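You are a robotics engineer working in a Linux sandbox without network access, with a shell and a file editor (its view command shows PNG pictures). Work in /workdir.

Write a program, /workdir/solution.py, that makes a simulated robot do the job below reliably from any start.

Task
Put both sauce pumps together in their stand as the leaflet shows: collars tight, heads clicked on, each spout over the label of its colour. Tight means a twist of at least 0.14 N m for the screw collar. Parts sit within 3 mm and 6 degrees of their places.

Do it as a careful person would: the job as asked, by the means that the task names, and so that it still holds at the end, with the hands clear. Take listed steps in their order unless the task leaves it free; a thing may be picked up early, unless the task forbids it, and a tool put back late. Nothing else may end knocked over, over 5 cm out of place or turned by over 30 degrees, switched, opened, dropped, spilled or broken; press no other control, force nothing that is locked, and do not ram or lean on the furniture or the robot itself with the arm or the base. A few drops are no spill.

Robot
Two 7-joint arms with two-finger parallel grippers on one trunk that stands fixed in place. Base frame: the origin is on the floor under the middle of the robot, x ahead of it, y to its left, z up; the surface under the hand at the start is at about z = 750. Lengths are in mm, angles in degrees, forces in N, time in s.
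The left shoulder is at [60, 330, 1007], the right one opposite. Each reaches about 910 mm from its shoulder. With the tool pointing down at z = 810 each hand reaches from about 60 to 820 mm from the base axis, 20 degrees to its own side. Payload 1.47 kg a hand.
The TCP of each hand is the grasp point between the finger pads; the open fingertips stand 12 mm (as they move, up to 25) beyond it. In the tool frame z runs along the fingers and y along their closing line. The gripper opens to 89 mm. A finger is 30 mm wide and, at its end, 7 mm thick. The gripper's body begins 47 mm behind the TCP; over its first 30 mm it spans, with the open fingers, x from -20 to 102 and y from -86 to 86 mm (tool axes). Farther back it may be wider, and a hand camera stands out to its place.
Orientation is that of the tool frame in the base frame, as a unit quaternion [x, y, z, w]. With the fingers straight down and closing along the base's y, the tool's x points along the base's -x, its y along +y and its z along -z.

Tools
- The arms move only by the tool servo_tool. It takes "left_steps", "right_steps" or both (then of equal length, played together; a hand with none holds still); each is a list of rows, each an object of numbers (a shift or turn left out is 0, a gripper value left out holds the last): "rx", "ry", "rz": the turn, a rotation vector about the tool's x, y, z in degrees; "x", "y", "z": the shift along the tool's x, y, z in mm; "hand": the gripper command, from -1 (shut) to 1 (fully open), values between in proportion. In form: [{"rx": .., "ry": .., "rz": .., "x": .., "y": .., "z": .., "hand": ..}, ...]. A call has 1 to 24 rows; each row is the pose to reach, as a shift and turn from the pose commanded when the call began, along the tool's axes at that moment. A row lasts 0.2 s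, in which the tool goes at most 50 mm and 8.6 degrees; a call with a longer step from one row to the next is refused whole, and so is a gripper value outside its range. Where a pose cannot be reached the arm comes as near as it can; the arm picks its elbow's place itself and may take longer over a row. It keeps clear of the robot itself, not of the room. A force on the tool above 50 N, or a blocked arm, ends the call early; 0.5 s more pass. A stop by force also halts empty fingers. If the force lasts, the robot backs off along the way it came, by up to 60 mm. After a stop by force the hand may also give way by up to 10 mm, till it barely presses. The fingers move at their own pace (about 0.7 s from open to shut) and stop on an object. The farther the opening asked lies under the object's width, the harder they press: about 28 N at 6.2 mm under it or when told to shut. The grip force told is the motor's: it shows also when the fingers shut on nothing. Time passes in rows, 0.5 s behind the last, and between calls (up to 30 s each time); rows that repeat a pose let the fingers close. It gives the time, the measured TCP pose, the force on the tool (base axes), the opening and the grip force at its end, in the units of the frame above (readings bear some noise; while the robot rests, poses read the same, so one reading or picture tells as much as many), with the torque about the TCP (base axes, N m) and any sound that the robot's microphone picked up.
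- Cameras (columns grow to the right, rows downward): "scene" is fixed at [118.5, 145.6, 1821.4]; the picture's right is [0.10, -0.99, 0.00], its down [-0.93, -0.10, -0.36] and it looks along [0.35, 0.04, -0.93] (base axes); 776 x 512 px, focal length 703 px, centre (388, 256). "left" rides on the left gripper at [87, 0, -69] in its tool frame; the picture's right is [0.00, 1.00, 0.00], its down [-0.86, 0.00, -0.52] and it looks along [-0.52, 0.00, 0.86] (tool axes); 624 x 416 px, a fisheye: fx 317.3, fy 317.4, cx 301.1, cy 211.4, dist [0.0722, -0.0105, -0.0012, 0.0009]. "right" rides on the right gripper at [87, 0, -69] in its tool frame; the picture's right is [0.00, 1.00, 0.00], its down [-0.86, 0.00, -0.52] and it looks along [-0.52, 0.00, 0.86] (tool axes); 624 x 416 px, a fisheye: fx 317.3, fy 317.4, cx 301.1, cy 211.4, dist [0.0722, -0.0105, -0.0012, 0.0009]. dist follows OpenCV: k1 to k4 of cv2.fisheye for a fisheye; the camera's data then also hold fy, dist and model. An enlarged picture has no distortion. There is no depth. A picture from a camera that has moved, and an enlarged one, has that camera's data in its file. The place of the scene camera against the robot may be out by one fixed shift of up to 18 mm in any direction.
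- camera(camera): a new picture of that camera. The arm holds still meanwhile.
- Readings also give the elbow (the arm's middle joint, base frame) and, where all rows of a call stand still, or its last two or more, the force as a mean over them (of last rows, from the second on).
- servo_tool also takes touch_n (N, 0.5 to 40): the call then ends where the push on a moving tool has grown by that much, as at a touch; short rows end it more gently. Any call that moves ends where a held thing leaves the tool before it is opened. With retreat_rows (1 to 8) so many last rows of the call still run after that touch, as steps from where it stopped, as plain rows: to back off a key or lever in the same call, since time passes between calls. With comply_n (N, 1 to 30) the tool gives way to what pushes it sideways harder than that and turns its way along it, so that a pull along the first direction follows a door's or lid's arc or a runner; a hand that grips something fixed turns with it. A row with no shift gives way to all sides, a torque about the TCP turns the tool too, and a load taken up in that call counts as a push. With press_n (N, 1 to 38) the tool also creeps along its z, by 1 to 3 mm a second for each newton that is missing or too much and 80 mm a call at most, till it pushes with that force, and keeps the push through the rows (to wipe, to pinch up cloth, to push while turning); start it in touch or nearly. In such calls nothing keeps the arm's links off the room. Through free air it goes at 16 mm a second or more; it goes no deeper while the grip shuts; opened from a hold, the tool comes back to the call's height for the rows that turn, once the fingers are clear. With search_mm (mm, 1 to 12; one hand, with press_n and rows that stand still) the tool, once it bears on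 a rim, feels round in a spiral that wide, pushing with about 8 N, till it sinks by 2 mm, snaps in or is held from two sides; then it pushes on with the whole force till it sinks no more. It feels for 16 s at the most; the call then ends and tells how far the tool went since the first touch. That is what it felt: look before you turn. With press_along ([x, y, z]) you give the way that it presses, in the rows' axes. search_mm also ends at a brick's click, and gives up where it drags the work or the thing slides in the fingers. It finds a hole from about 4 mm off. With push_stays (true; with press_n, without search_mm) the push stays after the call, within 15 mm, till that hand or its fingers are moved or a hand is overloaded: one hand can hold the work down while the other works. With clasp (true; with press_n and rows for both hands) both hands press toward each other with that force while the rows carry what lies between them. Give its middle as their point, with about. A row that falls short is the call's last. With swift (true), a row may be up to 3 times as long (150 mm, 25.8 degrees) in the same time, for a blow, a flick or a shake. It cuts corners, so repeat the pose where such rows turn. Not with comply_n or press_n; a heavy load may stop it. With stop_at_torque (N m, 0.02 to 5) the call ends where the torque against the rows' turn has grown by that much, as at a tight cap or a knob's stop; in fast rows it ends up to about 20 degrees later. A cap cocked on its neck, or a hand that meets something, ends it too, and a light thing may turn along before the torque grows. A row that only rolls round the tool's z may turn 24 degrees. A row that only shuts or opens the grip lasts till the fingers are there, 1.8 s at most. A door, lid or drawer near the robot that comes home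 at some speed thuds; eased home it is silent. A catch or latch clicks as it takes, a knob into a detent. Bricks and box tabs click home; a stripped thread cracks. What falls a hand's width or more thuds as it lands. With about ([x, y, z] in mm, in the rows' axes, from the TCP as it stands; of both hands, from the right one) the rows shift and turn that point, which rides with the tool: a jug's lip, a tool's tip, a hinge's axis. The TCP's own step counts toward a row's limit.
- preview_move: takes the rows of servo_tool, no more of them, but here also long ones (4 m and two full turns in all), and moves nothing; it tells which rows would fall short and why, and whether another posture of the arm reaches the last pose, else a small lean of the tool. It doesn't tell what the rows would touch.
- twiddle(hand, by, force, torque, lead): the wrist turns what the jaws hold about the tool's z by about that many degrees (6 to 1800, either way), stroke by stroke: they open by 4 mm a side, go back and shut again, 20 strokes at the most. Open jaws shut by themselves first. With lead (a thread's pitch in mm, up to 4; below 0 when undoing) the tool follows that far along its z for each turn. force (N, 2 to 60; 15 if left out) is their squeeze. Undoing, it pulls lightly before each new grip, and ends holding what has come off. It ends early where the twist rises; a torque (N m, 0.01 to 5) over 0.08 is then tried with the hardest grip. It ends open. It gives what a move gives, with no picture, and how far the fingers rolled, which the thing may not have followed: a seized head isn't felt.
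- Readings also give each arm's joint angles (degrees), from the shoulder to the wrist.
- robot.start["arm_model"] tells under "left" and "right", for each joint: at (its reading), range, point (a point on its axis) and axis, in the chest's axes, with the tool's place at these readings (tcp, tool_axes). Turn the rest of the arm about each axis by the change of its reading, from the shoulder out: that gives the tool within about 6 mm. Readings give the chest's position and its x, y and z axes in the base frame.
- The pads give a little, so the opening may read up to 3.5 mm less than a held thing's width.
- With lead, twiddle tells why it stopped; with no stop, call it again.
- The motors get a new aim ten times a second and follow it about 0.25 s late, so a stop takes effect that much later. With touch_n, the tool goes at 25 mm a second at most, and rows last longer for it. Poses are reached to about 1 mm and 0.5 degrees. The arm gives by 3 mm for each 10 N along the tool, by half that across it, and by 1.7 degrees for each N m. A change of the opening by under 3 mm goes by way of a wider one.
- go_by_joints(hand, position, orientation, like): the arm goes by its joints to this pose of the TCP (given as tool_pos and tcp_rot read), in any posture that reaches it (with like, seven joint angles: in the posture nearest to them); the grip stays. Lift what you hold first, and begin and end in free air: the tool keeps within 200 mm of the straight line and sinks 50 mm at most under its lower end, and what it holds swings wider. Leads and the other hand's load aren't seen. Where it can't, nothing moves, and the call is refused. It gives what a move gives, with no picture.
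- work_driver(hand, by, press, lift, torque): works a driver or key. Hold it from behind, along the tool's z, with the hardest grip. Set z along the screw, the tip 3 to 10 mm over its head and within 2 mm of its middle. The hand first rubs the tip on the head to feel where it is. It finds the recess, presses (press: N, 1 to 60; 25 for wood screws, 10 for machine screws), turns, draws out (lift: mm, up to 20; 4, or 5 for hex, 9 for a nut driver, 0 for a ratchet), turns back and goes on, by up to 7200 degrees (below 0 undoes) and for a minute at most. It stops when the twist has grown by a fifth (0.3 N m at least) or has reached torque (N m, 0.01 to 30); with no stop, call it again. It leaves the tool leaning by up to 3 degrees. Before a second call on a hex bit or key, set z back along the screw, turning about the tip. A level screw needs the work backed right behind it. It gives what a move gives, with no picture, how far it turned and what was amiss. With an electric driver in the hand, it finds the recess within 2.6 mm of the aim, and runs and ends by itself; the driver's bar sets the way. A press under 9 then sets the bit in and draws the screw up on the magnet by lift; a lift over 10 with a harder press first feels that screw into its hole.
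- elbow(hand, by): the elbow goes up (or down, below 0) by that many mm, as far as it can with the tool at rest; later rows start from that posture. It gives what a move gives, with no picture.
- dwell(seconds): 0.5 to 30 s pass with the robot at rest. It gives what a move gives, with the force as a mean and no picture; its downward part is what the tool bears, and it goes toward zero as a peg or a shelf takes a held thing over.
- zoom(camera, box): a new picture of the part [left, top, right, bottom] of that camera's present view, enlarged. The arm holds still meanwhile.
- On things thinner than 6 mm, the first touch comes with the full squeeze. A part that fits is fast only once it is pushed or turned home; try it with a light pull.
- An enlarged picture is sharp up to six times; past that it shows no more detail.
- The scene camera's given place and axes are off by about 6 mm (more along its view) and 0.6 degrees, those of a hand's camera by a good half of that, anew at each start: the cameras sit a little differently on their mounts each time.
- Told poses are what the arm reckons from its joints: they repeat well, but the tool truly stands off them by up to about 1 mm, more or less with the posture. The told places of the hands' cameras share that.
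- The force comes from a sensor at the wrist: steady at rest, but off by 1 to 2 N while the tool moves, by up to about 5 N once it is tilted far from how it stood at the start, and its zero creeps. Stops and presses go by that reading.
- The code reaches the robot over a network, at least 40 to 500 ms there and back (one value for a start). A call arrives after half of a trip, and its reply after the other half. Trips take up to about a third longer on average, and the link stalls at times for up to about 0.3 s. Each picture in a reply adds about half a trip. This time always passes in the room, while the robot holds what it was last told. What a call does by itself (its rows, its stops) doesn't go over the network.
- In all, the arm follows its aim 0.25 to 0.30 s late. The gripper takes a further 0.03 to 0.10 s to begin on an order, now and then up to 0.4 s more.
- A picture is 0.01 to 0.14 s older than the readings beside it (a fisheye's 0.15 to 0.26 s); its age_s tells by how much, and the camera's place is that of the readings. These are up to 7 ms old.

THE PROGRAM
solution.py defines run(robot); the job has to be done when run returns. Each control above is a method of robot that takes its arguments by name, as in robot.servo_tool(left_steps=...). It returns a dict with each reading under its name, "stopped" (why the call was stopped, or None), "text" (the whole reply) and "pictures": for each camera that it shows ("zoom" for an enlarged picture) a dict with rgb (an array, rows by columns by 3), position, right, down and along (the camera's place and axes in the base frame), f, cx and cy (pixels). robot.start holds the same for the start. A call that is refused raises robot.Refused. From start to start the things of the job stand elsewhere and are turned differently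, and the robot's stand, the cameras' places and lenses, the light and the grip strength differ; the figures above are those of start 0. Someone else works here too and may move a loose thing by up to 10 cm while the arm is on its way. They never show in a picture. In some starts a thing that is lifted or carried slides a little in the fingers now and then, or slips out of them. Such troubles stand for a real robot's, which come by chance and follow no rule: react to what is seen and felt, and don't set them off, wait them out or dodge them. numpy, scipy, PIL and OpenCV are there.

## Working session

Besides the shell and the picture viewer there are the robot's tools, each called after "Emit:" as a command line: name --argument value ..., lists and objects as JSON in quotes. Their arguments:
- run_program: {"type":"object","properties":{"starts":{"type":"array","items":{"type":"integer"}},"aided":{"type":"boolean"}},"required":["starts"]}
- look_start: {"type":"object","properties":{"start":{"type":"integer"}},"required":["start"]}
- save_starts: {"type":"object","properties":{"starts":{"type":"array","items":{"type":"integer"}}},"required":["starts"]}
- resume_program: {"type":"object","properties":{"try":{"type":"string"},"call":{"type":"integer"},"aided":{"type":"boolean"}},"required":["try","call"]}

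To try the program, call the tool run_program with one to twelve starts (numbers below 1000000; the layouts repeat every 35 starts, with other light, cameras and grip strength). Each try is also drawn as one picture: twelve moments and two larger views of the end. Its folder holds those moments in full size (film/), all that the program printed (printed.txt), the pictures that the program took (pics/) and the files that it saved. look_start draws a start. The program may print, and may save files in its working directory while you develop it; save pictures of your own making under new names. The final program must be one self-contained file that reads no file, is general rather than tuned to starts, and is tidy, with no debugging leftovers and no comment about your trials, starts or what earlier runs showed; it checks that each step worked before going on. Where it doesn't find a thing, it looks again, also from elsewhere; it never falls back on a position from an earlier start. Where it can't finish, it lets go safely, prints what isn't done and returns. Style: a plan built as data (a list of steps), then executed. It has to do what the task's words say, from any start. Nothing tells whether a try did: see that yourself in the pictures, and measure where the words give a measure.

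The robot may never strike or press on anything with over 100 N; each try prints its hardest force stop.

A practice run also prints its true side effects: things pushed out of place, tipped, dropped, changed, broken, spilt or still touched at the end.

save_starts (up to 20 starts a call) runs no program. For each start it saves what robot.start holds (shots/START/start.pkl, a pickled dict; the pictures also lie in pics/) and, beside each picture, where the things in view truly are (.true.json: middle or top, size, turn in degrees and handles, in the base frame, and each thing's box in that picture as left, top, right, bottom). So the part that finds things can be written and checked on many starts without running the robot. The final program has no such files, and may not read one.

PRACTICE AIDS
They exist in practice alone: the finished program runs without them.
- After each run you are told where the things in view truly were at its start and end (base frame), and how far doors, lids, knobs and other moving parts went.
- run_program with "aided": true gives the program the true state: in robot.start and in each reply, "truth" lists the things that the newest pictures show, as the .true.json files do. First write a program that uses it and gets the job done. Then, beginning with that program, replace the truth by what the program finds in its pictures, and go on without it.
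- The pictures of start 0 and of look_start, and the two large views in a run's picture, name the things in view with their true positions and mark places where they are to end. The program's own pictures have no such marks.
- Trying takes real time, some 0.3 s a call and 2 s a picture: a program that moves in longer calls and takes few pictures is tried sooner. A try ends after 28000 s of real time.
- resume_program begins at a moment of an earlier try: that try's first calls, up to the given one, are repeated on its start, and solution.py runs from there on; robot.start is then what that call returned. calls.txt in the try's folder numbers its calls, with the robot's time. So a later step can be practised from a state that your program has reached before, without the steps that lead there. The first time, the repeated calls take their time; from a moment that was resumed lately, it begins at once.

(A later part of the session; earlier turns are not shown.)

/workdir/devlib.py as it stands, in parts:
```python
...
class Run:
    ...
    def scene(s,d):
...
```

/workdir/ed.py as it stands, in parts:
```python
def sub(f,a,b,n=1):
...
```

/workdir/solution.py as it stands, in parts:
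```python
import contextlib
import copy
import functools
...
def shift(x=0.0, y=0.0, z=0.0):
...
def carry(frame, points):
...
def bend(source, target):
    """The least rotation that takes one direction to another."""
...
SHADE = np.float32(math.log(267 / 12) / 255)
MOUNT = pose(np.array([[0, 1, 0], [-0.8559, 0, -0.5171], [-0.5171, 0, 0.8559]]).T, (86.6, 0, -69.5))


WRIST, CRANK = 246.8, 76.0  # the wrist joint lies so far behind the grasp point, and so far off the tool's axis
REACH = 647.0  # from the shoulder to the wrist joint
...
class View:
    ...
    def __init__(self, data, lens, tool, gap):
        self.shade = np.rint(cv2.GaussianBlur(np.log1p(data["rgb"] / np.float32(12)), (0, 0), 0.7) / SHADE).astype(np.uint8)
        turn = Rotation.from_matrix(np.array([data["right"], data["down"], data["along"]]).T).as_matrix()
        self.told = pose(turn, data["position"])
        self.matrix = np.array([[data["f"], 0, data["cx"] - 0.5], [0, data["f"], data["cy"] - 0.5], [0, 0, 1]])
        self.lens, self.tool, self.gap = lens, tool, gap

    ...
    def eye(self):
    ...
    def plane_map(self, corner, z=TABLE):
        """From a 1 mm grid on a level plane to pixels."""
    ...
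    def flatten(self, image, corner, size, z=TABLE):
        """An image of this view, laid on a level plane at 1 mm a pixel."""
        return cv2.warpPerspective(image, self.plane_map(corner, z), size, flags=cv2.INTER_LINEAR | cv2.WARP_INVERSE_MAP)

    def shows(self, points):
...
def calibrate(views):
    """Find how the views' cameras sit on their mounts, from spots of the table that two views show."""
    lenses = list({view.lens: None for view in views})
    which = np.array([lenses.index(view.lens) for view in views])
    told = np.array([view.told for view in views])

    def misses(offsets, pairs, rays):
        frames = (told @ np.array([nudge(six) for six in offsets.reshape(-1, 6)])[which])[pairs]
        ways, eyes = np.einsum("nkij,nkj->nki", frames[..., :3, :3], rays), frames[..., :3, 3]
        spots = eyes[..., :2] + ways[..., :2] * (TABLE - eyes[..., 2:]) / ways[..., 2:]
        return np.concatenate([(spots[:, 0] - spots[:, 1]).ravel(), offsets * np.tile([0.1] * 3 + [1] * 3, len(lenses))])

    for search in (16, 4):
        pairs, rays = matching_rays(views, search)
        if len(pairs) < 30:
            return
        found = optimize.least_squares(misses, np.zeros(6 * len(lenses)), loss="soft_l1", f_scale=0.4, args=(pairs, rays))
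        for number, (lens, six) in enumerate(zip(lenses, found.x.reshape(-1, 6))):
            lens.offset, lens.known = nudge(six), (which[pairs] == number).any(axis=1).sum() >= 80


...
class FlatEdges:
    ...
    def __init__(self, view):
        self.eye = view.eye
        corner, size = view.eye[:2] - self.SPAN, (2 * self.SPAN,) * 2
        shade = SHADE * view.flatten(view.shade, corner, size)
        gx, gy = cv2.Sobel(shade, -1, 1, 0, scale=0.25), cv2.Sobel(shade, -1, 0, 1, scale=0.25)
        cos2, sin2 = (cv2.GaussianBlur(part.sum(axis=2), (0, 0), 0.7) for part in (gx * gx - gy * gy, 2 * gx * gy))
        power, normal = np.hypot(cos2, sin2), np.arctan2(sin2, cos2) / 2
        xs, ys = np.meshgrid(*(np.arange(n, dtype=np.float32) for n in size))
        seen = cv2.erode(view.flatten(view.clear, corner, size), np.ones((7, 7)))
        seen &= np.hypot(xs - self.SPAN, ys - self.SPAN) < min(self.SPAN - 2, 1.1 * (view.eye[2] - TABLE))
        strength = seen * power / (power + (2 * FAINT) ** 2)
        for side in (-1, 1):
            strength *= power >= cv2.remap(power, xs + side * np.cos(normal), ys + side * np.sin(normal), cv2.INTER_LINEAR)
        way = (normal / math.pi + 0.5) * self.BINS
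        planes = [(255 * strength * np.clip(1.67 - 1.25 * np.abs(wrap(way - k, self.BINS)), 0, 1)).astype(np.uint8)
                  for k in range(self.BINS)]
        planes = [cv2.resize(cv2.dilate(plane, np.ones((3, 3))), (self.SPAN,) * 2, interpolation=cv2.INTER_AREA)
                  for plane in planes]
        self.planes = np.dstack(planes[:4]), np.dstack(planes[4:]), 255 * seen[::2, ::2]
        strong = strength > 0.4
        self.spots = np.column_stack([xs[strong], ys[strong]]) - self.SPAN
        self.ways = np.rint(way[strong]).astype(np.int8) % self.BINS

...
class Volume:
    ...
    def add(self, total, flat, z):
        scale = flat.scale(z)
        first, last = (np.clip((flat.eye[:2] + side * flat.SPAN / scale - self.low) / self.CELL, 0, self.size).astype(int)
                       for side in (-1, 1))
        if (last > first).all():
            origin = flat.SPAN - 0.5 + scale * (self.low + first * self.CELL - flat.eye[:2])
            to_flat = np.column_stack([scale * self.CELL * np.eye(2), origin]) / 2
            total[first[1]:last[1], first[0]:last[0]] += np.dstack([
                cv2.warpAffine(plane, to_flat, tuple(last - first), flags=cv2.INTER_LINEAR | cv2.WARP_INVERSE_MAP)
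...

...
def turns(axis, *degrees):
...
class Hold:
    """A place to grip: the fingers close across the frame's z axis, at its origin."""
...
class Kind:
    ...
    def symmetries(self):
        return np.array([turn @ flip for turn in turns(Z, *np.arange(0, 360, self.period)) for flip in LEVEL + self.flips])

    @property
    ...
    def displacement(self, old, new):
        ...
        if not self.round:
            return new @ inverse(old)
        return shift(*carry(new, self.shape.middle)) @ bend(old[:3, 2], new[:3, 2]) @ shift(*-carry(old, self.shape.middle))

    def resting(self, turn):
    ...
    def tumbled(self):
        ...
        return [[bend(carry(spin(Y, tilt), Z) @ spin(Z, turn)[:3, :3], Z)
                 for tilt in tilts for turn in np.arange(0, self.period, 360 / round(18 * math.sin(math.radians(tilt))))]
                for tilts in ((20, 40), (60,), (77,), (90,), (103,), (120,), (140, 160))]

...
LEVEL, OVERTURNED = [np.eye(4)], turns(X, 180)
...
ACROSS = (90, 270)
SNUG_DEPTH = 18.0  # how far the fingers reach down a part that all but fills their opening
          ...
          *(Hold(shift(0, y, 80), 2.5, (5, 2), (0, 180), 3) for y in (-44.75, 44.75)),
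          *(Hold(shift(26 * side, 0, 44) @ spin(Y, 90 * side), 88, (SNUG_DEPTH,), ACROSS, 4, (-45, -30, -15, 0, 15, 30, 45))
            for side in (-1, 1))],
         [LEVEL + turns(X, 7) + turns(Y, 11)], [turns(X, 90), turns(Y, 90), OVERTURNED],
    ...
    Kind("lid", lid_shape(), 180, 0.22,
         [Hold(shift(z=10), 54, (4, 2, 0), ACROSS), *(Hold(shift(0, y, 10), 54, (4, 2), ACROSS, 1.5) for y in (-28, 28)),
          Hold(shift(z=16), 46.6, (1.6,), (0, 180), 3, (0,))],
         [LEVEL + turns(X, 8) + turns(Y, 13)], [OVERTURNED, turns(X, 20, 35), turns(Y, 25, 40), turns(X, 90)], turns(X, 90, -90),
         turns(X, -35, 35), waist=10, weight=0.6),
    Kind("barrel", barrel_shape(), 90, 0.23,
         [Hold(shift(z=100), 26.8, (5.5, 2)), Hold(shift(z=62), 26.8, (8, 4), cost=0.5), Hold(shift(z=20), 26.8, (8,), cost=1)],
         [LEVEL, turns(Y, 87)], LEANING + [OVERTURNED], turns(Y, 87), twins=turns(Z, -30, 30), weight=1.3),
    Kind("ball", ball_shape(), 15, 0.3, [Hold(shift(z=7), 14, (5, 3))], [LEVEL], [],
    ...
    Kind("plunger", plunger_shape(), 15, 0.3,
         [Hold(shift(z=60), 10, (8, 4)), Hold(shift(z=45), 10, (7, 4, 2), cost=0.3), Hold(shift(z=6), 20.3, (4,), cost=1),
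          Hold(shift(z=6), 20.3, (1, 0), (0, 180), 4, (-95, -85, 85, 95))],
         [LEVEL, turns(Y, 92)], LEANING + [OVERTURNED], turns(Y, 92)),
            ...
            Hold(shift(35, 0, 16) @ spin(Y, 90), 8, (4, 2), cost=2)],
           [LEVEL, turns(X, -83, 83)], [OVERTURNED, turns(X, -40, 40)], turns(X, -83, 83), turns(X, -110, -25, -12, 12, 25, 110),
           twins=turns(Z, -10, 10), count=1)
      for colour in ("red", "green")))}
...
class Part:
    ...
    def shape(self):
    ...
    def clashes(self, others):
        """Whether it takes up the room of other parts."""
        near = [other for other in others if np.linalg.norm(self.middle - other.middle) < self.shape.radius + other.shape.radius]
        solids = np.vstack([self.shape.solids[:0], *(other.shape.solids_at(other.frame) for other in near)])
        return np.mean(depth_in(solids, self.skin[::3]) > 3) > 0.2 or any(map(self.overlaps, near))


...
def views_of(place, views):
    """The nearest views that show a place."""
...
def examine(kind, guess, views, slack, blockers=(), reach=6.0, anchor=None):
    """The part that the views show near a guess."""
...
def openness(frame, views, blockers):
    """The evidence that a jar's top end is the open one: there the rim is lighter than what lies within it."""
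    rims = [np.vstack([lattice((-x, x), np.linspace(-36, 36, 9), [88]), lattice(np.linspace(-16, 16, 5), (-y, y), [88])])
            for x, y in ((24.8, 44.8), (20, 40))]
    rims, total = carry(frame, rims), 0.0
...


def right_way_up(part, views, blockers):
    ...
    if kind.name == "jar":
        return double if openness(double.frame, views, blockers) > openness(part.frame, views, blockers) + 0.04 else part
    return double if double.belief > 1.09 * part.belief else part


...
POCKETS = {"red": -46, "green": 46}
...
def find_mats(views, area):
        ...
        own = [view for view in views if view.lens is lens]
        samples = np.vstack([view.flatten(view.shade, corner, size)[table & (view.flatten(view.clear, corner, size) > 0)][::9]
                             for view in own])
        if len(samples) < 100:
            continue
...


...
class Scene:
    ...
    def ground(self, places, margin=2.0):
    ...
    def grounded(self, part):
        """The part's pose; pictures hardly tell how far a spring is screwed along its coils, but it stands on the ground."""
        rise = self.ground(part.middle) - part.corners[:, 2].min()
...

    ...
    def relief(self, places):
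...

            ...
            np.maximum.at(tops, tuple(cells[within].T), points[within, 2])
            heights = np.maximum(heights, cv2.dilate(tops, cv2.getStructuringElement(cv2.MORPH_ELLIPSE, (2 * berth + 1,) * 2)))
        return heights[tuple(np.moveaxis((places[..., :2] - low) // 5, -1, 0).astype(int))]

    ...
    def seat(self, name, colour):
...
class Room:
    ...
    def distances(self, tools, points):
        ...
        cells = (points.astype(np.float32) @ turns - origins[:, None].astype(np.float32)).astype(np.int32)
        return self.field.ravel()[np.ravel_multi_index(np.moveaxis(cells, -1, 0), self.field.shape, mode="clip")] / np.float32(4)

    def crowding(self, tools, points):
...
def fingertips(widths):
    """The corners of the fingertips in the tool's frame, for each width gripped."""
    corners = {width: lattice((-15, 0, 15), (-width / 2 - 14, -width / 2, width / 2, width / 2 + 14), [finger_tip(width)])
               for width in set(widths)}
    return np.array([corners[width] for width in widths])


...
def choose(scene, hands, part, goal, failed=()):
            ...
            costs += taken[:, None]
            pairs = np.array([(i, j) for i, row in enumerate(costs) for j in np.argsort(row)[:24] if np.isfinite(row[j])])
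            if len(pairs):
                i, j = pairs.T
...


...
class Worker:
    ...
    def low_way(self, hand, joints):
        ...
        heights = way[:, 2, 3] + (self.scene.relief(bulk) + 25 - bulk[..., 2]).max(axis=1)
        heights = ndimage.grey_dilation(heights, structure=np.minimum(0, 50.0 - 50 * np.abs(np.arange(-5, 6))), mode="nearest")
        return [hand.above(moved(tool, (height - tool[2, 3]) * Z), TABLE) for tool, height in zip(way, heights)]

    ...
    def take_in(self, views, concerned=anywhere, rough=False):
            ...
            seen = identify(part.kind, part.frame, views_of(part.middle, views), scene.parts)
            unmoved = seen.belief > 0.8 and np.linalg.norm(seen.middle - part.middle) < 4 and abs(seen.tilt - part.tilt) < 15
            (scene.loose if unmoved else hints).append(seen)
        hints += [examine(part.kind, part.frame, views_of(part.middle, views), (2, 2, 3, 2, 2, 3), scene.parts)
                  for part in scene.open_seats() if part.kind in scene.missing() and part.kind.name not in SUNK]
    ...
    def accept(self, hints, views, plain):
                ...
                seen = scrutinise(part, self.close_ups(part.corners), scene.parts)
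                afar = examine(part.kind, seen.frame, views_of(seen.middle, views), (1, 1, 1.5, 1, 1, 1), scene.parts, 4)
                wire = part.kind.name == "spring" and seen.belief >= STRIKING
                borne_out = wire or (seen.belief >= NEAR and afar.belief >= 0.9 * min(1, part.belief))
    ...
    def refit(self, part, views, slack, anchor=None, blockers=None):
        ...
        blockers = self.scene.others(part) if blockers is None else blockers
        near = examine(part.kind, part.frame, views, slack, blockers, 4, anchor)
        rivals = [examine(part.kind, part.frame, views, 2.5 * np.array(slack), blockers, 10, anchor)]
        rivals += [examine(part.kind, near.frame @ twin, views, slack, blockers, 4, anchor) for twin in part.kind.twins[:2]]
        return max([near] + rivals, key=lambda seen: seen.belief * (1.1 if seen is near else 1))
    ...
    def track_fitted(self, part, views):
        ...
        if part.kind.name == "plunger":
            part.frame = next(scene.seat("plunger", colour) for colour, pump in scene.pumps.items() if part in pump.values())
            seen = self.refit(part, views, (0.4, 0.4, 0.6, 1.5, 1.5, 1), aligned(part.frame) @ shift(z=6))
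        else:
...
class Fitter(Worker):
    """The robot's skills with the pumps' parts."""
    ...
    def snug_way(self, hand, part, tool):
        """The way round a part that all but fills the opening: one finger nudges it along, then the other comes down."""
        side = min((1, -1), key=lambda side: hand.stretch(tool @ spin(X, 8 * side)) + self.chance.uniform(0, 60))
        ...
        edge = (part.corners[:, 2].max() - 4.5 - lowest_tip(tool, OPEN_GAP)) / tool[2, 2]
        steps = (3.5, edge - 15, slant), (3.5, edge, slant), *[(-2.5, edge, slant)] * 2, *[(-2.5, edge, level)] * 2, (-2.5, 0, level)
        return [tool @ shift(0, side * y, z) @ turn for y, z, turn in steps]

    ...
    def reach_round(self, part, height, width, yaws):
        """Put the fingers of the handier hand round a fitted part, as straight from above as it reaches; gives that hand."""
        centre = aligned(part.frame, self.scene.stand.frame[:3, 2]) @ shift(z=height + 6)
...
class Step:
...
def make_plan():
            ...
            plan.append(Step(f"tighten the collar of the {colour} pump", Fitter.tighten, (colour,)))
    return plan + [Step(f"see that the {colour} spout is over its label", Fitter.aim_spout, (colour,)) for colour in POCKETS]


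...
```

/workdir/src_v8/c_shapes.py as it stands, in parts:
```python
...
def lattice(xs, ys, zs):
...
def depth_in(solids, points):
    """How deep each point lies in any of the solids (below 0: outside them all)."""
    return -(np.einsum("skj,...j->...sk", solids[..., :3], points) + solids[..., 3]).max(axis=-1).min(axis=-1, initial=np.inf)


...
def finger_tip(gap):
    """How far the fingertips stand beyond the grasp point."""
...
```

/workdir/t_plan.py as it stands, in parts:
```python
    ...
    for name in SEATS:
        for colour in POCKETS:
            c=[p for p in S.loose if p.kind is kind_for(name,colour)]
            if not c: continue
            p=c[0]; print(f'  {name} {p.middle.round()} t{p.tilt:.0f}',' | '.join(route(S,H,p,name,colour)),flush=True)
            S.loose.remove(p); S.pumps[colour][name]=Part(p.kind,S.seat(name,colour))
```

```bash
cd /workdir && python3 - <<'E'
from ed import *
sub('c','''    return -(np.einsum("skj,...j->...sk", solids[..., :3], points) + solids[..., 3]).max(axis=-1).min(axis=-1, initial=np.inf)
''','''    outside = np.einsum("skj,...j->...sk", solids[..., :3], points) + solids[..., 3]
    return -outside.max(axis=-1).min(axis=-1, initial=np.inf)
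''')
sub('d','''        self.shade = np.rint(cv2.GaussianBlur(np.log1p(data["rgb"] / np.float32(12)), (0, 0), 0.7) / SHADE).astype(np.uint8)
''','''        smooth = cv2.GaussianBlur(np.log1p(data["rgb"] / np.float32(12)), (0, 0), 0.7)
        self.shade = np.rint(smooth / SHADE).astype(np.uint8)
''')
sub('d','''        return cv2.warpPerspective(image, self.plane_map(corner, z), size, flags=cv2.INTER_LINEAR | cv2.WARP_INVERSE_MAP)
''','''        flags = cv2.INTER_LINEAR | cv2.WARP_INVERSE_MAP
        return cv2.warpPerspective(image, self.plane_map(corner, z), size, flags=flags)
''')
sub('d','''(86.6, 0, -69.5))


WRIST''','''(86.6, 0, -69.5))
WRIST''')
sub('f','''        return np.concatenate([(spots[:, 0] - spots[:, 1]).ravel(), offsets * np.tile([0.1] * 3 + [1] * 3, len(lenses))])
''','''        restraint = offsets * np.tile([0.1] * 3 + [1] * 3, len(lenses))
        return np.concatenate([(spots[:, 0] - spots[:, 1]).ravel(), restraint])
''')
sub('f','''loss="soft_l1", f_scale=0.4, args=(pairs, rays))''','''loss="soft_l1", f_scale=0.4,
                                       args=(pairs, rays))''')
sub('g','''            strength *= power >= cv2.remap(power, xs + side * np.cos(normal), ys + side * np.sin(normal), cv2.INTER_LINEAR)
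''','''            beside = cv2.remap(power, xs + side * np.cos(normal), ys + side * np.sin(normal), cv2.INTER_LINEAR)
            strength *= power >= beside
''')
sub('g','''        first, last = (np.clip((flat.eye[:2] + side * flat.SPAN / scale - self.low) / self.CELL, 0, self.size).astype(int)
                       for side in (-1, 1))
''','''        ends = (flat.eye[:2] + side * flat.SPAN / scale for side in (-1, 1))
        first, last = (np.clip((end - self.low) / self.CELL, 0, self.size).astype(int) for end in ends)
''')
sub('h','''        return np.array([turn @ flip for turn in turns(Z, *np.arange(0, 360, self.period)) for flip in LEVEL + self.flips])
''','''        rolls = turns(Z, *np.arange(0, 360, self.period))
        return np.array([roll @ flip for roll in rolls for flip in LEVEL + self.flips])
''')
sub('h','''        return shift(*carry(new, self.shape.middle)) @ bend(old[:3, 2], new[:3, 2]) @ shift(*-carry(old, self.shape.middle))
''','''        middle = self.shape.middle
        return shift(*carry(new, middle)) @ bend(old[:3, 2], new[:3, 2]) @ shift(*-carry(old, middle))
''')
sub('h','''                 for tilt in tilts for turn in np.arange''','''                 for tilt in tilts
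                 for turn in np.arange''')
sub('h','''88, (SNUG_DEPTH,), ACROSS, 4, (-45, -30, -15, 0, 15, 30, 45))
''','''88, (SNUG_DEPTH,), ACROSS, 4, tuple(range(-45, 46, 15)))
''')
sub('h','''         [Hold(shift(z=10), 54, (4, 2, 0), ACROSS), *(Hold(''','''         [Hold(shift(z=10), 54, (4, 2, 0), ACROSS),
          *(Hold(''')
sub('h','''turns(X, 90)], turns(X, 90, -90),
         turns(X, -35, 35), waist=10''','''turns(X, 90)],
         turns(X, 90, -90), turns(X, -35, 35), waist=10''')
sub('h','''Hold(shift(z=62), 26.8, (8, 4), cost=0.5), Hold(''','''Hold(shift(z=62), 26.8, (8, 4), cost=0.5),
          Hold(''')
sub('h','''Hold(shift(z=45), 10, (7, 4, 2), cost=0.3), Hold(shift(z=6), 20.3, (4,), cost=1),
          Hold(''','''Hold(shift(z=45), 10, (7, 4, 2), cost=0.3),
          Hold(shift(z=6), 20.3, (4,), cost=1), Hold(''')
sub('h','''turns(X, -83, 83), turns(X, -110, -25, -12, 12, 25, 110),
           twins=''','''turns(X, -83, 83),
           turns(X, -110, -25, -12, 12, 25, 110), twins=''')
sub('h','''        near = [other for other in others if np.linalg''','''        near = [other for other in others
                if np.linalg''')
sub('h','''    rims = [np.vstack([lattice((-x, x), np.linspace(-36, 36, 9), [88]), lattice(''','''    rims = [np.vstack([lattice((-x, x), np.linspace(-36, 36, 9), [88]),
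                       lattice(''')
sub('h','''        return double if openness(double.frame, views, blockers) > openness(part.frame, views, blockers) + 0.04 else part
''','''        clearer = openness(double.frame, views, blockers) > openness(part.frame, views, blockers) + 0.04
        return double if clearer else part
''')
sub('i','''        samples = np.vstack([view.flatten(view.shade, corner, size)[table & (view.flatten(view.clear, corner, size) > 0)][::9]
                             for view in own])
''','''        shown = [table & (view.flatten(view.clear, corner, size) > 0) for view in own]
        samples = np.vstack([view.flatten(view.shade, corner, size)[mask][::9] for view, mask in zip(own, shown)])
''')
sub('i','''"""The part's pose; pictures hardly tell how far a spring is screwed along its coils, but it stands on the ground."""''','''"""The part's pose; a spring, whose coils all look alike, is screwed along them till it meets the ground."""''')
sub('i','''            heights = np.maximum(heights, cv2.dilate(tops, cv2.getStructuringElement(cv2.MORPH_ELLIPSE, (2 * berth + 1,) * 2)))
''','''            disc = cv2.getStructuringElement(cv2.MORPH_ELLIPSE, (2 * berth + 1,) * 2)
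            heights = np.maximum(heights, cv2.dilate(tops, disc))
''')
sub('j','''        return self.field.ravel()[np.ravel_multi_index(np.moveaxis(cells, -1, 0), self.field.shape, mode="clip")] / np.float32(4)
''','''        numbers = np.ravel_multi_index(np.moveaxis(cells, -1, 0), self.field.shape, mode="clip")
        return self.field.ravel()[numbers] / np.float32(4)
''')
sub('j','''    corners = {width: lattice((-15, 0, 15), (-width / 2 - 14, -width / 2, width / 2, width / 2 + 14), [finger_tip(width)])
''','''    corners = {width: lattice((-15, 0, 15), (-width / 2 - 14, -width / 2, width / 2, width / 2 + 14),
                              [finger_tip(width)])
''')
sub('j','''            pairs = np.array([(i, j) for i, row in enumerate(costs) for j''','''            pairs = np.array([(i, j) for i, row in enumerate(costs)
                              for j''')
sub('k','''        heights = ndimage.grey_dilation(heights, structure=np.minimum(0, 50.0 - 50 * np.abs(np.arange(-5, 6))), mode="nearest")
''','''        ramp = np.minimum(0, 50.0 - 50 * np.abs(np.arange(-5, 6)))
        heights = ndimage.grey_dilation(heights, structure=ramp, mode="nearest")
''')
sub('k','''            unmoved = seen.belief > 0.8 and np.linalg.norm(seen.middle - part.middle) < 4 and abs(seen.tilt - part.tilt) < 15
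            (scene.loose if unmoved else hints).append(seen)
''','''            unmoved = np.linalg.norm(seen.middle - part.middle) < 4 and abs(seen.tilt - part.tilt) < 15
            (scene.loose if unmoved and seen.belief > 0.8 else hints).append(seen)
''')
sub('k','''                afar = examine(part.kind, seen.frame, views_of(seen.middle, views), (1, 1, 1.5, 1, 1, 1), scene.parts, 4)
''','''                wide = views_of(seen.middle, views)
                afar = examine(part.kind, seen.frame, wide, (1, 1, 1.5, 1, 1, 1), scene.parts, 4)
''')
sub('k','''blockers, 4, anchor) for twin in part.kind.twins[:2]]''','''blockers, 4, anchor)
                   for twin in part.kind.twins[:2]]''')
sub('k','''            part.frame = next(scene.seat("plunger", colour) for colour, pump in scene.pumps.items() if part in pump.values())
''','''            colour = next(colour for colour, pump in scene.pumps.items() if part in pump.values())
            part.frame = scene.seat("plunger", colour)
''')
sub('k','''"""The way round a part that all but fills the opening: one finger nudges it along, then the other comes down."""''','''"""The way round a part that all but fills the opening: one finger nudges it, then the other comes down."""''')
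sub('k','''        steps = (3.5, edge - 15, slant), (3.5, edge, slant), *[(-2.5, edge, slant)] * 2, *[(-2.5, edge, level)] * 2, (-2.5, 0, level)
''','''        steps = [(3.5, edge - 15, slant), (3.5, edge, slant)] + [(-2.5, edge, slant)] * 2
        steps += [(-2.5, edge, level)] * 2 + [(-2.5, 0, level)]
''')
sub('k','''"""Put the fingers of the handier hand round a fitted part, as straight from above as it reaches; gives that hand."""''','''"""Put the handier hand's fingers round a fitted part, as upright as they reach it; gives that hand."""''')
sub('l','''    return plan + [Step(f"see that the {colour} spout is over its label", Fitter.aim_spout, (colour,)) for colour in POCKETS]
''','''    for colour in POCKETS:
        plan.append(Step(f"see that the {colour} spout is over its label", Fitter.aim_spout, (colour,)))
    return plan
''')
sub('a','''import contextlib
import copy''','''"""Puts the two sauce pumps together in their stand, in the leaflet's order.

The hands' cameras find the parts by fitting models of their edges.  Each part is looked at before it is gripped,
in the fingers, and over its seat; after any trouble the robot looks again and takes the step anew.
"""
import contextlib
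import copy''')
E
python3 build.py l; awk 'length>120' solution.py; head -12 solution.py; cat src/c_shapes.py src/e_fit.py
```

```text
2474 lines
"""Puts the two sauce pumps together in their stand, in the leaflet's order.

The hands' cameras find the parts by fitting models of their edges.  Each part is looked at before it is gripped,
in the fingers, and over its seat; after any trouble the robot looks again and takes the step anew.
"""
import contextlib
import copy
import functools
import itertools
import math
import operator
from dataclasses import dataclass, field


# ---------------------------------------------------------------- shapes

class Shape:
    """A thing as convex solids, with the edges that a picture shows and spots that show its colour.

    An edge sample is a place, a direction and a radius: 0 for a sharp edge, else the outline of a tube.
    """

    SIDES = 12

    def __init__(self, step=3.0):
        self.step = step
        self.solids, self.edges = np.zeros((0, self.SIDES + 2, 4)), np.zeros((0, 7))
        self.skin, self.spots = np.zeros((0, 3)), {}
        self.blind = 0.0  # within so many degrees of its axis a picture tells nothing of it

    def between(self, a, b, step=None):
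        a, b = np.asarray(a, float), np.asarray(b, float)
        count = max(1, round(np.linalg.norm(b - a) / (step or self.step)))
        return a + (b - a) * ((np.arange(count) + 0.5) / count)[:, None]

    def curve(self, places, ways, radius=0.0):
        ways = np.broadcast_to(unit(ways), places.shape)
        for side in {radius, -radius}:
            self.edges = np.vstack([self.edges, np.column_stack([places, ways, np.full(len(places), side)])])
        return self

    def line(self, a, b, radius=0.0):
        return self.curve(self.between(a, b), np.subtract(b, a), radius)

    def outline(self, xs, ys, z, corner=0.0):
        for x, y in zip(xs, ys):
            self.line((x, ys[0] + corner, z), (x, ys[1] - corner, z))
            self.line((xs[0] + corner, y, z), (xs[1] - corner, y, z))
        return self

    def ring(self, radius, z):
        spokes = circle(max(16, round(2 * math.pi * radius / self.step)))
        return self.curve(radius * spokes + z * Z, np.cross(Z, spokes))

    def solid(self, normals, points):
        planes = np.column_stack([normals, -np.sum(normals * points, axis=1)])
        self.solids = np.vstack([self.solids, np.resize(planes, (1, self.SIDES + 2, 4))])

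    def block(self, xs, ys, zs, edges=True):
        low, high = np.array([xs, ys, zs], float).T
        self.solid(np.vstack([-np.eye(3), np.eye(3)]), np.repeat([low, high], 3, axis=0))
        grid = np.stack(np.meshgrid(*(np.linspace(a, b, math.ceil((b - a) / 5) + 1) for a, b in zip(low, high))), -1)
        self.skin = np.vstack([self.skin, grid[((grid == low) | (grid == high)).any(axis=-1)]])
        if edges:
            self.outline(xs, ys, zs[0]).outline(xs, ys, zs[1])
            for x, y in itertools.product(xs, ys):
                self.line((x, y, zs[0]), (x, y, zs[1]))
        return self

    def rod(self, radius, a, b, edges=True):
        way = unit(np.subtract(b, a))
        spokes = carry(bend(Z, way), circle(self.SIDES))
        flats = a + spokes * radius * math.cos(math.pi / self.SIDES)
        self.solid(np.vstack([spokes, -way, way]), np.vstack([flats, a, b]))
        axis = np.vstack([a, self.between(a, b, 5), b])
        self.skin = np.vstack([self.skin, a, b, (axis[:, None] + radius * spokes).reshape(-1, 3)])
        return self.line(a, b, radius) if edges else self

    def post(self, radius, low, high, edges=True):
        return self.rod(radius, low * Z, high * Z, edges)

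    def paint(self, colour, *places):
        self.spots[colour] = np.vstack(places)
        return self

    def middle(self):
        return (self.skin.min(axis=0) + self.skin.max(axis=0)) / 2

    def radius(self):
        return np.linalg.norm(self.skin - self.middle, axis=1).max()

    def corners(self):
        return self.skin[spatial.ConvexHull(self.skin).vertices]

    def hull(self):
        return np.unique(spatial.ConvexHull(self.corners).equations.round(3), axis=0)

    def obliqueness(self, eyes):
        """How many degrees off its axis it is seen from places in its own frame."""
        return np.degrees(np.arccos(np.abs(unit(eyes - self.middle)[..., 2])))

    def solids_at(self, frame):
        return self.solids @ inverse(frame)


def circle(count):
    turns = np.arange(count) * 2 * math.pi / count
    return np.column_stack([np.cos(turns), np.sin(turns), np.zeros(count)])


def sleeve(radius, *heights):
    return np.vstack([radius * circle(10) + z * Z for z in heights])


def lattice(xs, ys, zs):
    return np.array(list(itertools.product(xs, ys, zs)), float)


def depth_in(solids, points):
    """How deep each point lies in any of the solids (below 0: outside them all)."""
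    outside = np.einsum("skj,...j->...sk", solids[..., :3], points) + solids[..., 3]
    return -outside.max(axis=-1).min(axis=-1, initial=np.inf)


def hidden(points, eye, solids):
    """Which points a solid hides from the eye."""
    planes = solids.reshape(-1, 4).astype(np.float32)
    near = points.astype(np.float32) @ planes[:, :3].T + planes[:, 3] + 0.25
    far = planes[:, :3] @ eye.astype(np.float32) + planes[:, 3] + 0.25
    with np.errstate(divide="ignore", invalid="ignore"):
        crossing = near / (near - far)
    enters = np.where(near > 0, np.where(far < 0, crossing, 2), 0).reshape(len(points), *solids.shape[:2])
    leaves = np.where((near <= 0) & (far > 0), crossing, 1).reshape(enters.shape)
    return (enters.max(axis=2) < leaves.min(axis=2)).any(axis=1)


# Each part's frame has its origin in the middle of its foot, and z up as it sits in the pump.

def stand_shape():
    shape = Shape(6).block((-95, 95), (-62, -47), (0, 48), False).block((-95, 95), (47, 62), (0, 48), False)
    for xs in ((-95, -73), (-19, 19), (73, 95)):
        shape.block(xs, (-47, 47), (0, 48), False)
    shape.outline((-95, 95), (-62, 62), 48).outline((-95, 95), (-62, 62), 0)
    for xs in ((-73, -19), (19, 73)):
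        shape.outline(xs, (-47, 47), 48)
    for colour, xs in (("red", (-82, -10)), ("green", (10, 82))):
        shape.outline(xs, (-60, -50), 48).paint(colour, lattice(np.linspace(*xs, 9)[1:-1], [-55], [48]))
    return shape


def jar_shape():
    shape = Shape(5).block((-24, 24), (-44, 44), (0, 3), False)
    for side in (-1, 1):
        shape.block(sorted((23.5 * side, 26 * side)), (-43, 43), (0, 88), False)
        shape.block((-23, 23), sorted((43.5 * side, 46 * side)), (0, 88), False)
    for x, y in itertools.product((-22, 22), (-42, 42)):
        shape.line((x, y, 0), (x, y, 88), 4)
    shape.outline((-26, 26), (-46, 46), 0, 4).outline((-26, 26), (-46, 46), 88, 4)
    shape.outline((-23.5, 23.5), (-43.5, 43.5), 88, 3)
    shape.solid(np.vstack([-np.eye(3), np.eye(3)]), np.repeat([(-24, -44, 0), (24, 44, 87)], 3, axis=0))
    return shape.paint("white", lattice((-26, 26), (-30, 0, 30), (50, 78)), lattice((-12, 12), (-46, 46), (50, 78)),
                       lattice((-24.8, 24.8), (-30, -10, 10, 30), [88]), lattice((-12, 12), (-44.8, 44.8), [88]))


def lid_shape():
    shape = Shape(4).block((-27, 27), (-47, 47), (6, 14)).ring(14.3, 14).ring(14.3, 6)
    for side in (-1, 1):
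        shape.block((-22.3, 22.3), sorted((18 * side, 42.4 * side)), (0, 6))
        shape.block((-20, 20), sorted((19 * side, 23.3 * side)), (14, 18.6))
    return shape.paint("black", lattice((-20, 0, 20), (-40, -30, 30, 40), (0, 14)),
                       lattice((-21, 21), (-10, 10), (6, 14)))


def barrel_shape():
    shape = Shape().post(13.4, 2.5, 88).post(11, 0, 2.5, False).block((-18, 18), (-18, 18), (88, 92))
    shape.post(13.4, 92, 106).ring(13.4, 106).ring(11.3, 106).ring(13.4, 2.5)
    return shape.paint("steel", sleeve(13.4, 15, 35, 55, 75), lattice((-15, 15), (-15, 15), [92]))


def ball_shape():
    shape = Shape().post(5, 2.5, 11.5, False).post(7, 6.5, 7.5, False).post(2, 0, 14, False)
    shape.curve(np.tile(7 * Z, (16, 1)), circle(32)[:16], 7)
    return shape.paint("blue", sleeve(6.2, 3.5, 10.5), sleeve(3.2, 0.7, 13.3))


def spring_shape():
    shape = Shape().post(9.3, 0, 62, False)
    turns = np.arange(0, 9.5, 1 / 14)
    rise = np.interp(turns, (0, 0.75, 8.75, 9.5), (0.6, 1.8, 60.2, 61.4))
    coil = np.column_stack([8.7 * np.cos(2 * math.pi * turns), 8.7 * np.sin(2 * math.pi * turns), rise])
    shape.solids, shape.blind = shape.solids[:0], 12.0
    return shape.curve(coil, np.gradient(coil, axis=0), 0.63).paint("steel", coil[::3])


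def plunger_shape():
    shape = Shape(2.5).post(8.5, 0, 2.5, False).post(10.15, 2.5, 12).post(5, 12, 66).post(3.8, 66, 68, False)
    shape.ring(10.15, 2.5).ring(10.15, 7.5).ring(10.15, 12).ring(5, 66).ring(3.8, 68)
    return shape.paint("white", sleeve(5, 25, 40, 55), sleeve(7.8, 12), sleeve(2, 68))


def collar_shape():
    shape = Shape(2.5).post(18.7, 0, 14).post(18.2, 14, 16, False)
    shape.ring(18.7, 0).ring(14, 0).ring(18.2, 16).ring(5.5, 16)
    return shape.paint("black", sleeve(9, 16), sleeve(15, 0, 16), sleeve(18.7, 8))


def head_shape(colour):
    shape = Shape(2.5).post(13.9, 0, 19).post(16.45, 19, 23).ring(13.9, 0).ring(16.45, 19).ring(16.45, 23)
    shape.post(8, 23, 25, False).rod(4.05, (15, 0, 16), (49, 0, 16)).rod(4.05, (52, 0, 14), (59.5, 0, 5))
    return shape.paint(colour, sleeve(10, 0, 24), sleeve(14, 9), lattice((24, 34, 44), [0], (12, 20)),
                       lattice((24, 34, 44), (-4, 4), [16]))


def finger_tip(gap):
    """How far the fingertips stand beyond the grasp point."""
    return math.sqrt(55 ** 2 - (gap / 2 - 8.9) ** 2) - 30.04


@functools.lru_cache(maxsize=None)
def gripper_shape(gap):
    """The gripper, its camera and the wrist, in the tool's frame."""
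    half, tip = gap / 2, finger_tip(gap)
    shape = Shape()
    for side in (-1, 1):
        shape.block((-15, 15), sorted((side * half, side * (half + 7))), (tip - 40, tip), False)
        shape.block((-9, 9), sorted((side * half, side * (half + 13))), (tip - 40, tip - 9), False)
        knuckle, elbow = np.array([0, side * (half + 12), tip - 46]), (0, side * (47 + 0.75 * half), tip - 70)
        shape.rod(11, knuckle, elbow, False).rod(11, knuckle + 6 * Z, (0, side * 20, -70), False)
        shape.rod(10, elbow, (0, side * 35, -105), False)
    shape.block((-22, 30), (-52, 52), (-100, -47), False).block((-38, 38), (-52, 52), (-170, -100), False)
    shape.block((-57, -31), (-16, 16), (-118, -82), False).rod(12, (37, 0, -122), (85, 0, -92), False)
    return shape.block((74, 112), (-15, 15), (-100, -65), False).post(50, -340, -160, False)


# ---------------------------------------------------------------- fitting shapes to pictures

def outline_from(shape, frame, eye, blockers, steepest=0.15):
    """The edge samples seen from the eye: their hubs, places, directions and normals."""
    hubs, ways = carry(frame, shape.edges[:, :3]), shape.edges[:, 3:6] @ frame[:3, :3].T
    across = np.cross(ways, unit(hubs - eye))
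    normals = unit(across)
    places = hubs + normals * shape.edges[:, 6:]
    seen = np.linalg.norm(across, axis=1) > steepest
    solids = np.vstack([shape.solids_at(frame), blockers])
    if len(solids):
        seen &= ~hidden(places, eye, solids)
    return hubs[seen], places[seen], np.cross(unit(hubs - eye), normals)[seen], normals[seen]


def in_the_way(blockers, eye, shape, frame):
    """The solids of those other parts that may hide this shape."""
    ray = np.linspace(carry(frame, shape.middle), eye, 24)
    solids = [part.shape.solids_at(part.frame) for part in blockers
              if np.linalg.norm(ray - part.middle, axis=1).min() < shape.radius + part.shape.radius]
    return np.vstack([shape.solids[:0], *solids])


class Profiles:
    """How strongly the pictures show an edge at each distance from each of a shape's edge samples."""

    HALF = 14

    def __init__(self, shape, frame, views, blockers, reach):
        ticks = np.arange(-self.HALF - 1, self.HALF + 2)
        rows = []
        for view in views:
            solids = np.vstack([view.own_solids, in_the_way(blockers, view.eye, shape, frame)])
            hubs, places, ways, normals = outline_from(shape, frame, view.eye, solids)
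            inside = view.shows(places)
            if inside.sum() < 6 or shape.obliqueness(carry(inverse(frame), view.eye)) < shape.blind:
                continue
            hubs, places, ways, normals = hubs[inside], places[inside], ways[inside], normals[inside]
            pixel = np.median(view.project(places)[1]) / view.matrix[0, 0]
            step = max(0.6 * pixel, reach / self.HALF)
            along = np.array([-1, 0, 1]) * max(1.3 * pixel, 0.5)
            grid = (places[:, None, None] + step * ticks[:, None, None] * normals[:, None, None]
                    + along[:, None] * ways[:, None, None])
            shade = view.shades(grid)
            slopes = shade[:, 2:] - shade[:, :-2]
            slope = np.linalg.norm(slopes.mean(axis=2), axis=-1)
            unevenness = np.linalg.norm(slopes[:, :, 0] - slopes[:, :, 2], axis=-1)
            clarity = slope ** 2 / (slope ** 2 + FAINT ** 2 + 0.5 * unevenness ** 2)
            rows.append((hubs, normals, np.full(len(hubs), step), np.full(len(hubs), pixel), slope, clarity))
        if not rows:
            raise Trouble("it is out of sight")
        self.hubs, self.normals, self.step, self.pixel, slope, clarity = (np.concatenate(c) for c in zip(*rows))
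        before, here, after = slope[:, :-2], slope[:, 1:-1], slope[:, 2:]
        peak = (here > before) & (here >= after)
        between = 0.5 * (after - before) / np.maximum(2 * here - before - after, 1e-6)
        strength = clarity[:, 1:-1] * peak
        best = np.argsort(-strength, axis=1)[:, :6]
        self.strength = np.take_along_axis(strength, best, axis=1)
        self.offset = np.take_along_axis(ticks[2:-2] + between * peak, best, axis=1) * self.step[:, None]

    def levers(self, anchor):
        """How far each sample goes along its normal for a shift or turn in the anchor's axes."""
        turn = anchor[:3, :3]
        return np.hstack([self.normals @ turn, np.radians(np.cross(self.hubs - anchor[:3, 3], self.normals)) @ turn])

    def agreement(self, moves, width):
        """For each sample moved by each of `moves`, how well it meets an edge."""
        miss = (self.offset[:, None] - moves[:, :, None]) / width[:, None, None]
        return (self.strength[:, None] * np.exp(-0.5 * miss ** 2)).max(axis=2)

    def score(self):
        """The share of samples that lie on an edge, beyond what chance gives."""
        width = np.maximum(0.45, 0.7 * self.pixel)
        hit = self.agreement(np.zeros((len(width), 1)), width).mean()
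        chance = self.agreement(self.step[:, None] * np.linspace(-11, 11, 12), width).mean()
        return (hit - chance) / (1 - chance)

    def best_guess(self, levers, slack):
        """Of many moves within the slack, the one that meets the most edges."""
        ticks = np.arange(-self.HALF, self.HALF + 1)
        table = self.agreement(self.step[:, None] * ticks, 1.6 * self.step)
        table[:, [0, -1]] = table.mean(axis=1, keepdims=True)
        tries = SCATTER * np.minimum(slack, 0.6 * self.HALF * self.step.min() / (np.abs(levers).max(axis=0) + 1e-9))
        index = np.clip(np.rint(levers @ tries.T / self.step[:, None]), -self.HALF, self.HALF).astype(int)
        return tries[np.take_along_axis(table, index + self.HALF, axis=1).sum(axis=0).argmax()]

    def settle(self, levers, move, so_far, slack, widths):
        """The move that lays the samples on the edges nearest to them."""
        for width in widths:
            width = np.maximum(width, 0.6 * self.pixel)[:, None]
            weights = self.strength * np.exp(-0.5 * ((self.offset - (levers @ move)[:, None]) / width) ** 2)
            weights /= (weights.sum(axis=1, keepdims=True) + 0.2) * (0.5 + self.pixel[:, None]) ** 2 * 4
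            normal = levers.T @ (levers * weights.sum(axis=1, keepdims=True)) + np.diag(slack ** -2.0)
            move = np.linalg.solve(normal, levers.T @ (weights * self.offset).sum(axis=1) - so_far / slack ** 2)
        return move


FAINT = 0.07
SCATTER = np.random.default_rng(0).normal(size=(900, 6)) * np.linspace(0, 1, 900)[:, None] ** 0.3


def fit(shape, guess, views, slack, blockers=(), reach=6.0, anchor=None):
    """The pose near the guess that the pictures show.

    `slack` is how far the guess may be out along and about the anchor's axes.
    """
    anchor = shift(*carry(guess, shape.middle)) if anchor is None else anchor
    slack, total, frame = np.asarray(slack, float), np.zeros(6), guess
    for span, widths in ((reach, (0.2, 0.17, 0.14, 0.12, 0.1)), (reach / 2, (0.3, 0.25, 0.2, 0.15, 0.12, 0.1)),
                         (2.0, (0.25, 0.2, 0.17, 0.15))):
        profiles = Profiles(shape, frame, views, blockers, span)
        levers = profiles.levers(anchor @ shift(*total[:3]))
        move = profiles.best_guess(levers, slack) if frame is guess else np.zeros(6)
        total = total + profiles.settle(levers, move, total, slack, span * np.array(widths))
        frame = anchor @ nudge(total) @ inverse(anchor) @ guess
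    return frame


COLOURS = {
    "red": lambda r, g, b: r > 1.6 * np.maximum(g, b),
    "green": lambda r, g, b: g > 1.3 * np.maximum(r, b),
    "blue": lambda r, g, b: (b > 1.35 * r) & (b > 1.1 * g),
    "white": lambda r, g, b: (g > 90) & (np.abs(r - b) < 0.16 * g),
    "black": lambda r, g, b: (g < 115) & (np.abs(r - g) < 0.25 * g + 5),
    "steel": lambda r, g, b: np.abs(r - g) < 0.25 * g + 5,
}


def colour_share(shape, frame, views, blockers=()):
    """The share of the shape's spots that show their colour."""
    right = []
    for view, (colour, spots) in itertools.product(views, shape.spots.items()):
        spots = carry(frame, spots)
        solids = np.vstack([view.own_solids, shape.solids_at(frame), in_the_way(blockers, view.eye, shape, frame)])
        spots = spots[view.shows(spots) & ~hidden(spots + 0.3 * unit(view.eye - spots), view.eye, solids)]
        if len(spots):
            right.extend(COLOURS[colour](*view.colours(spots).T))
    return np.mean(right) if right else 0.5
```

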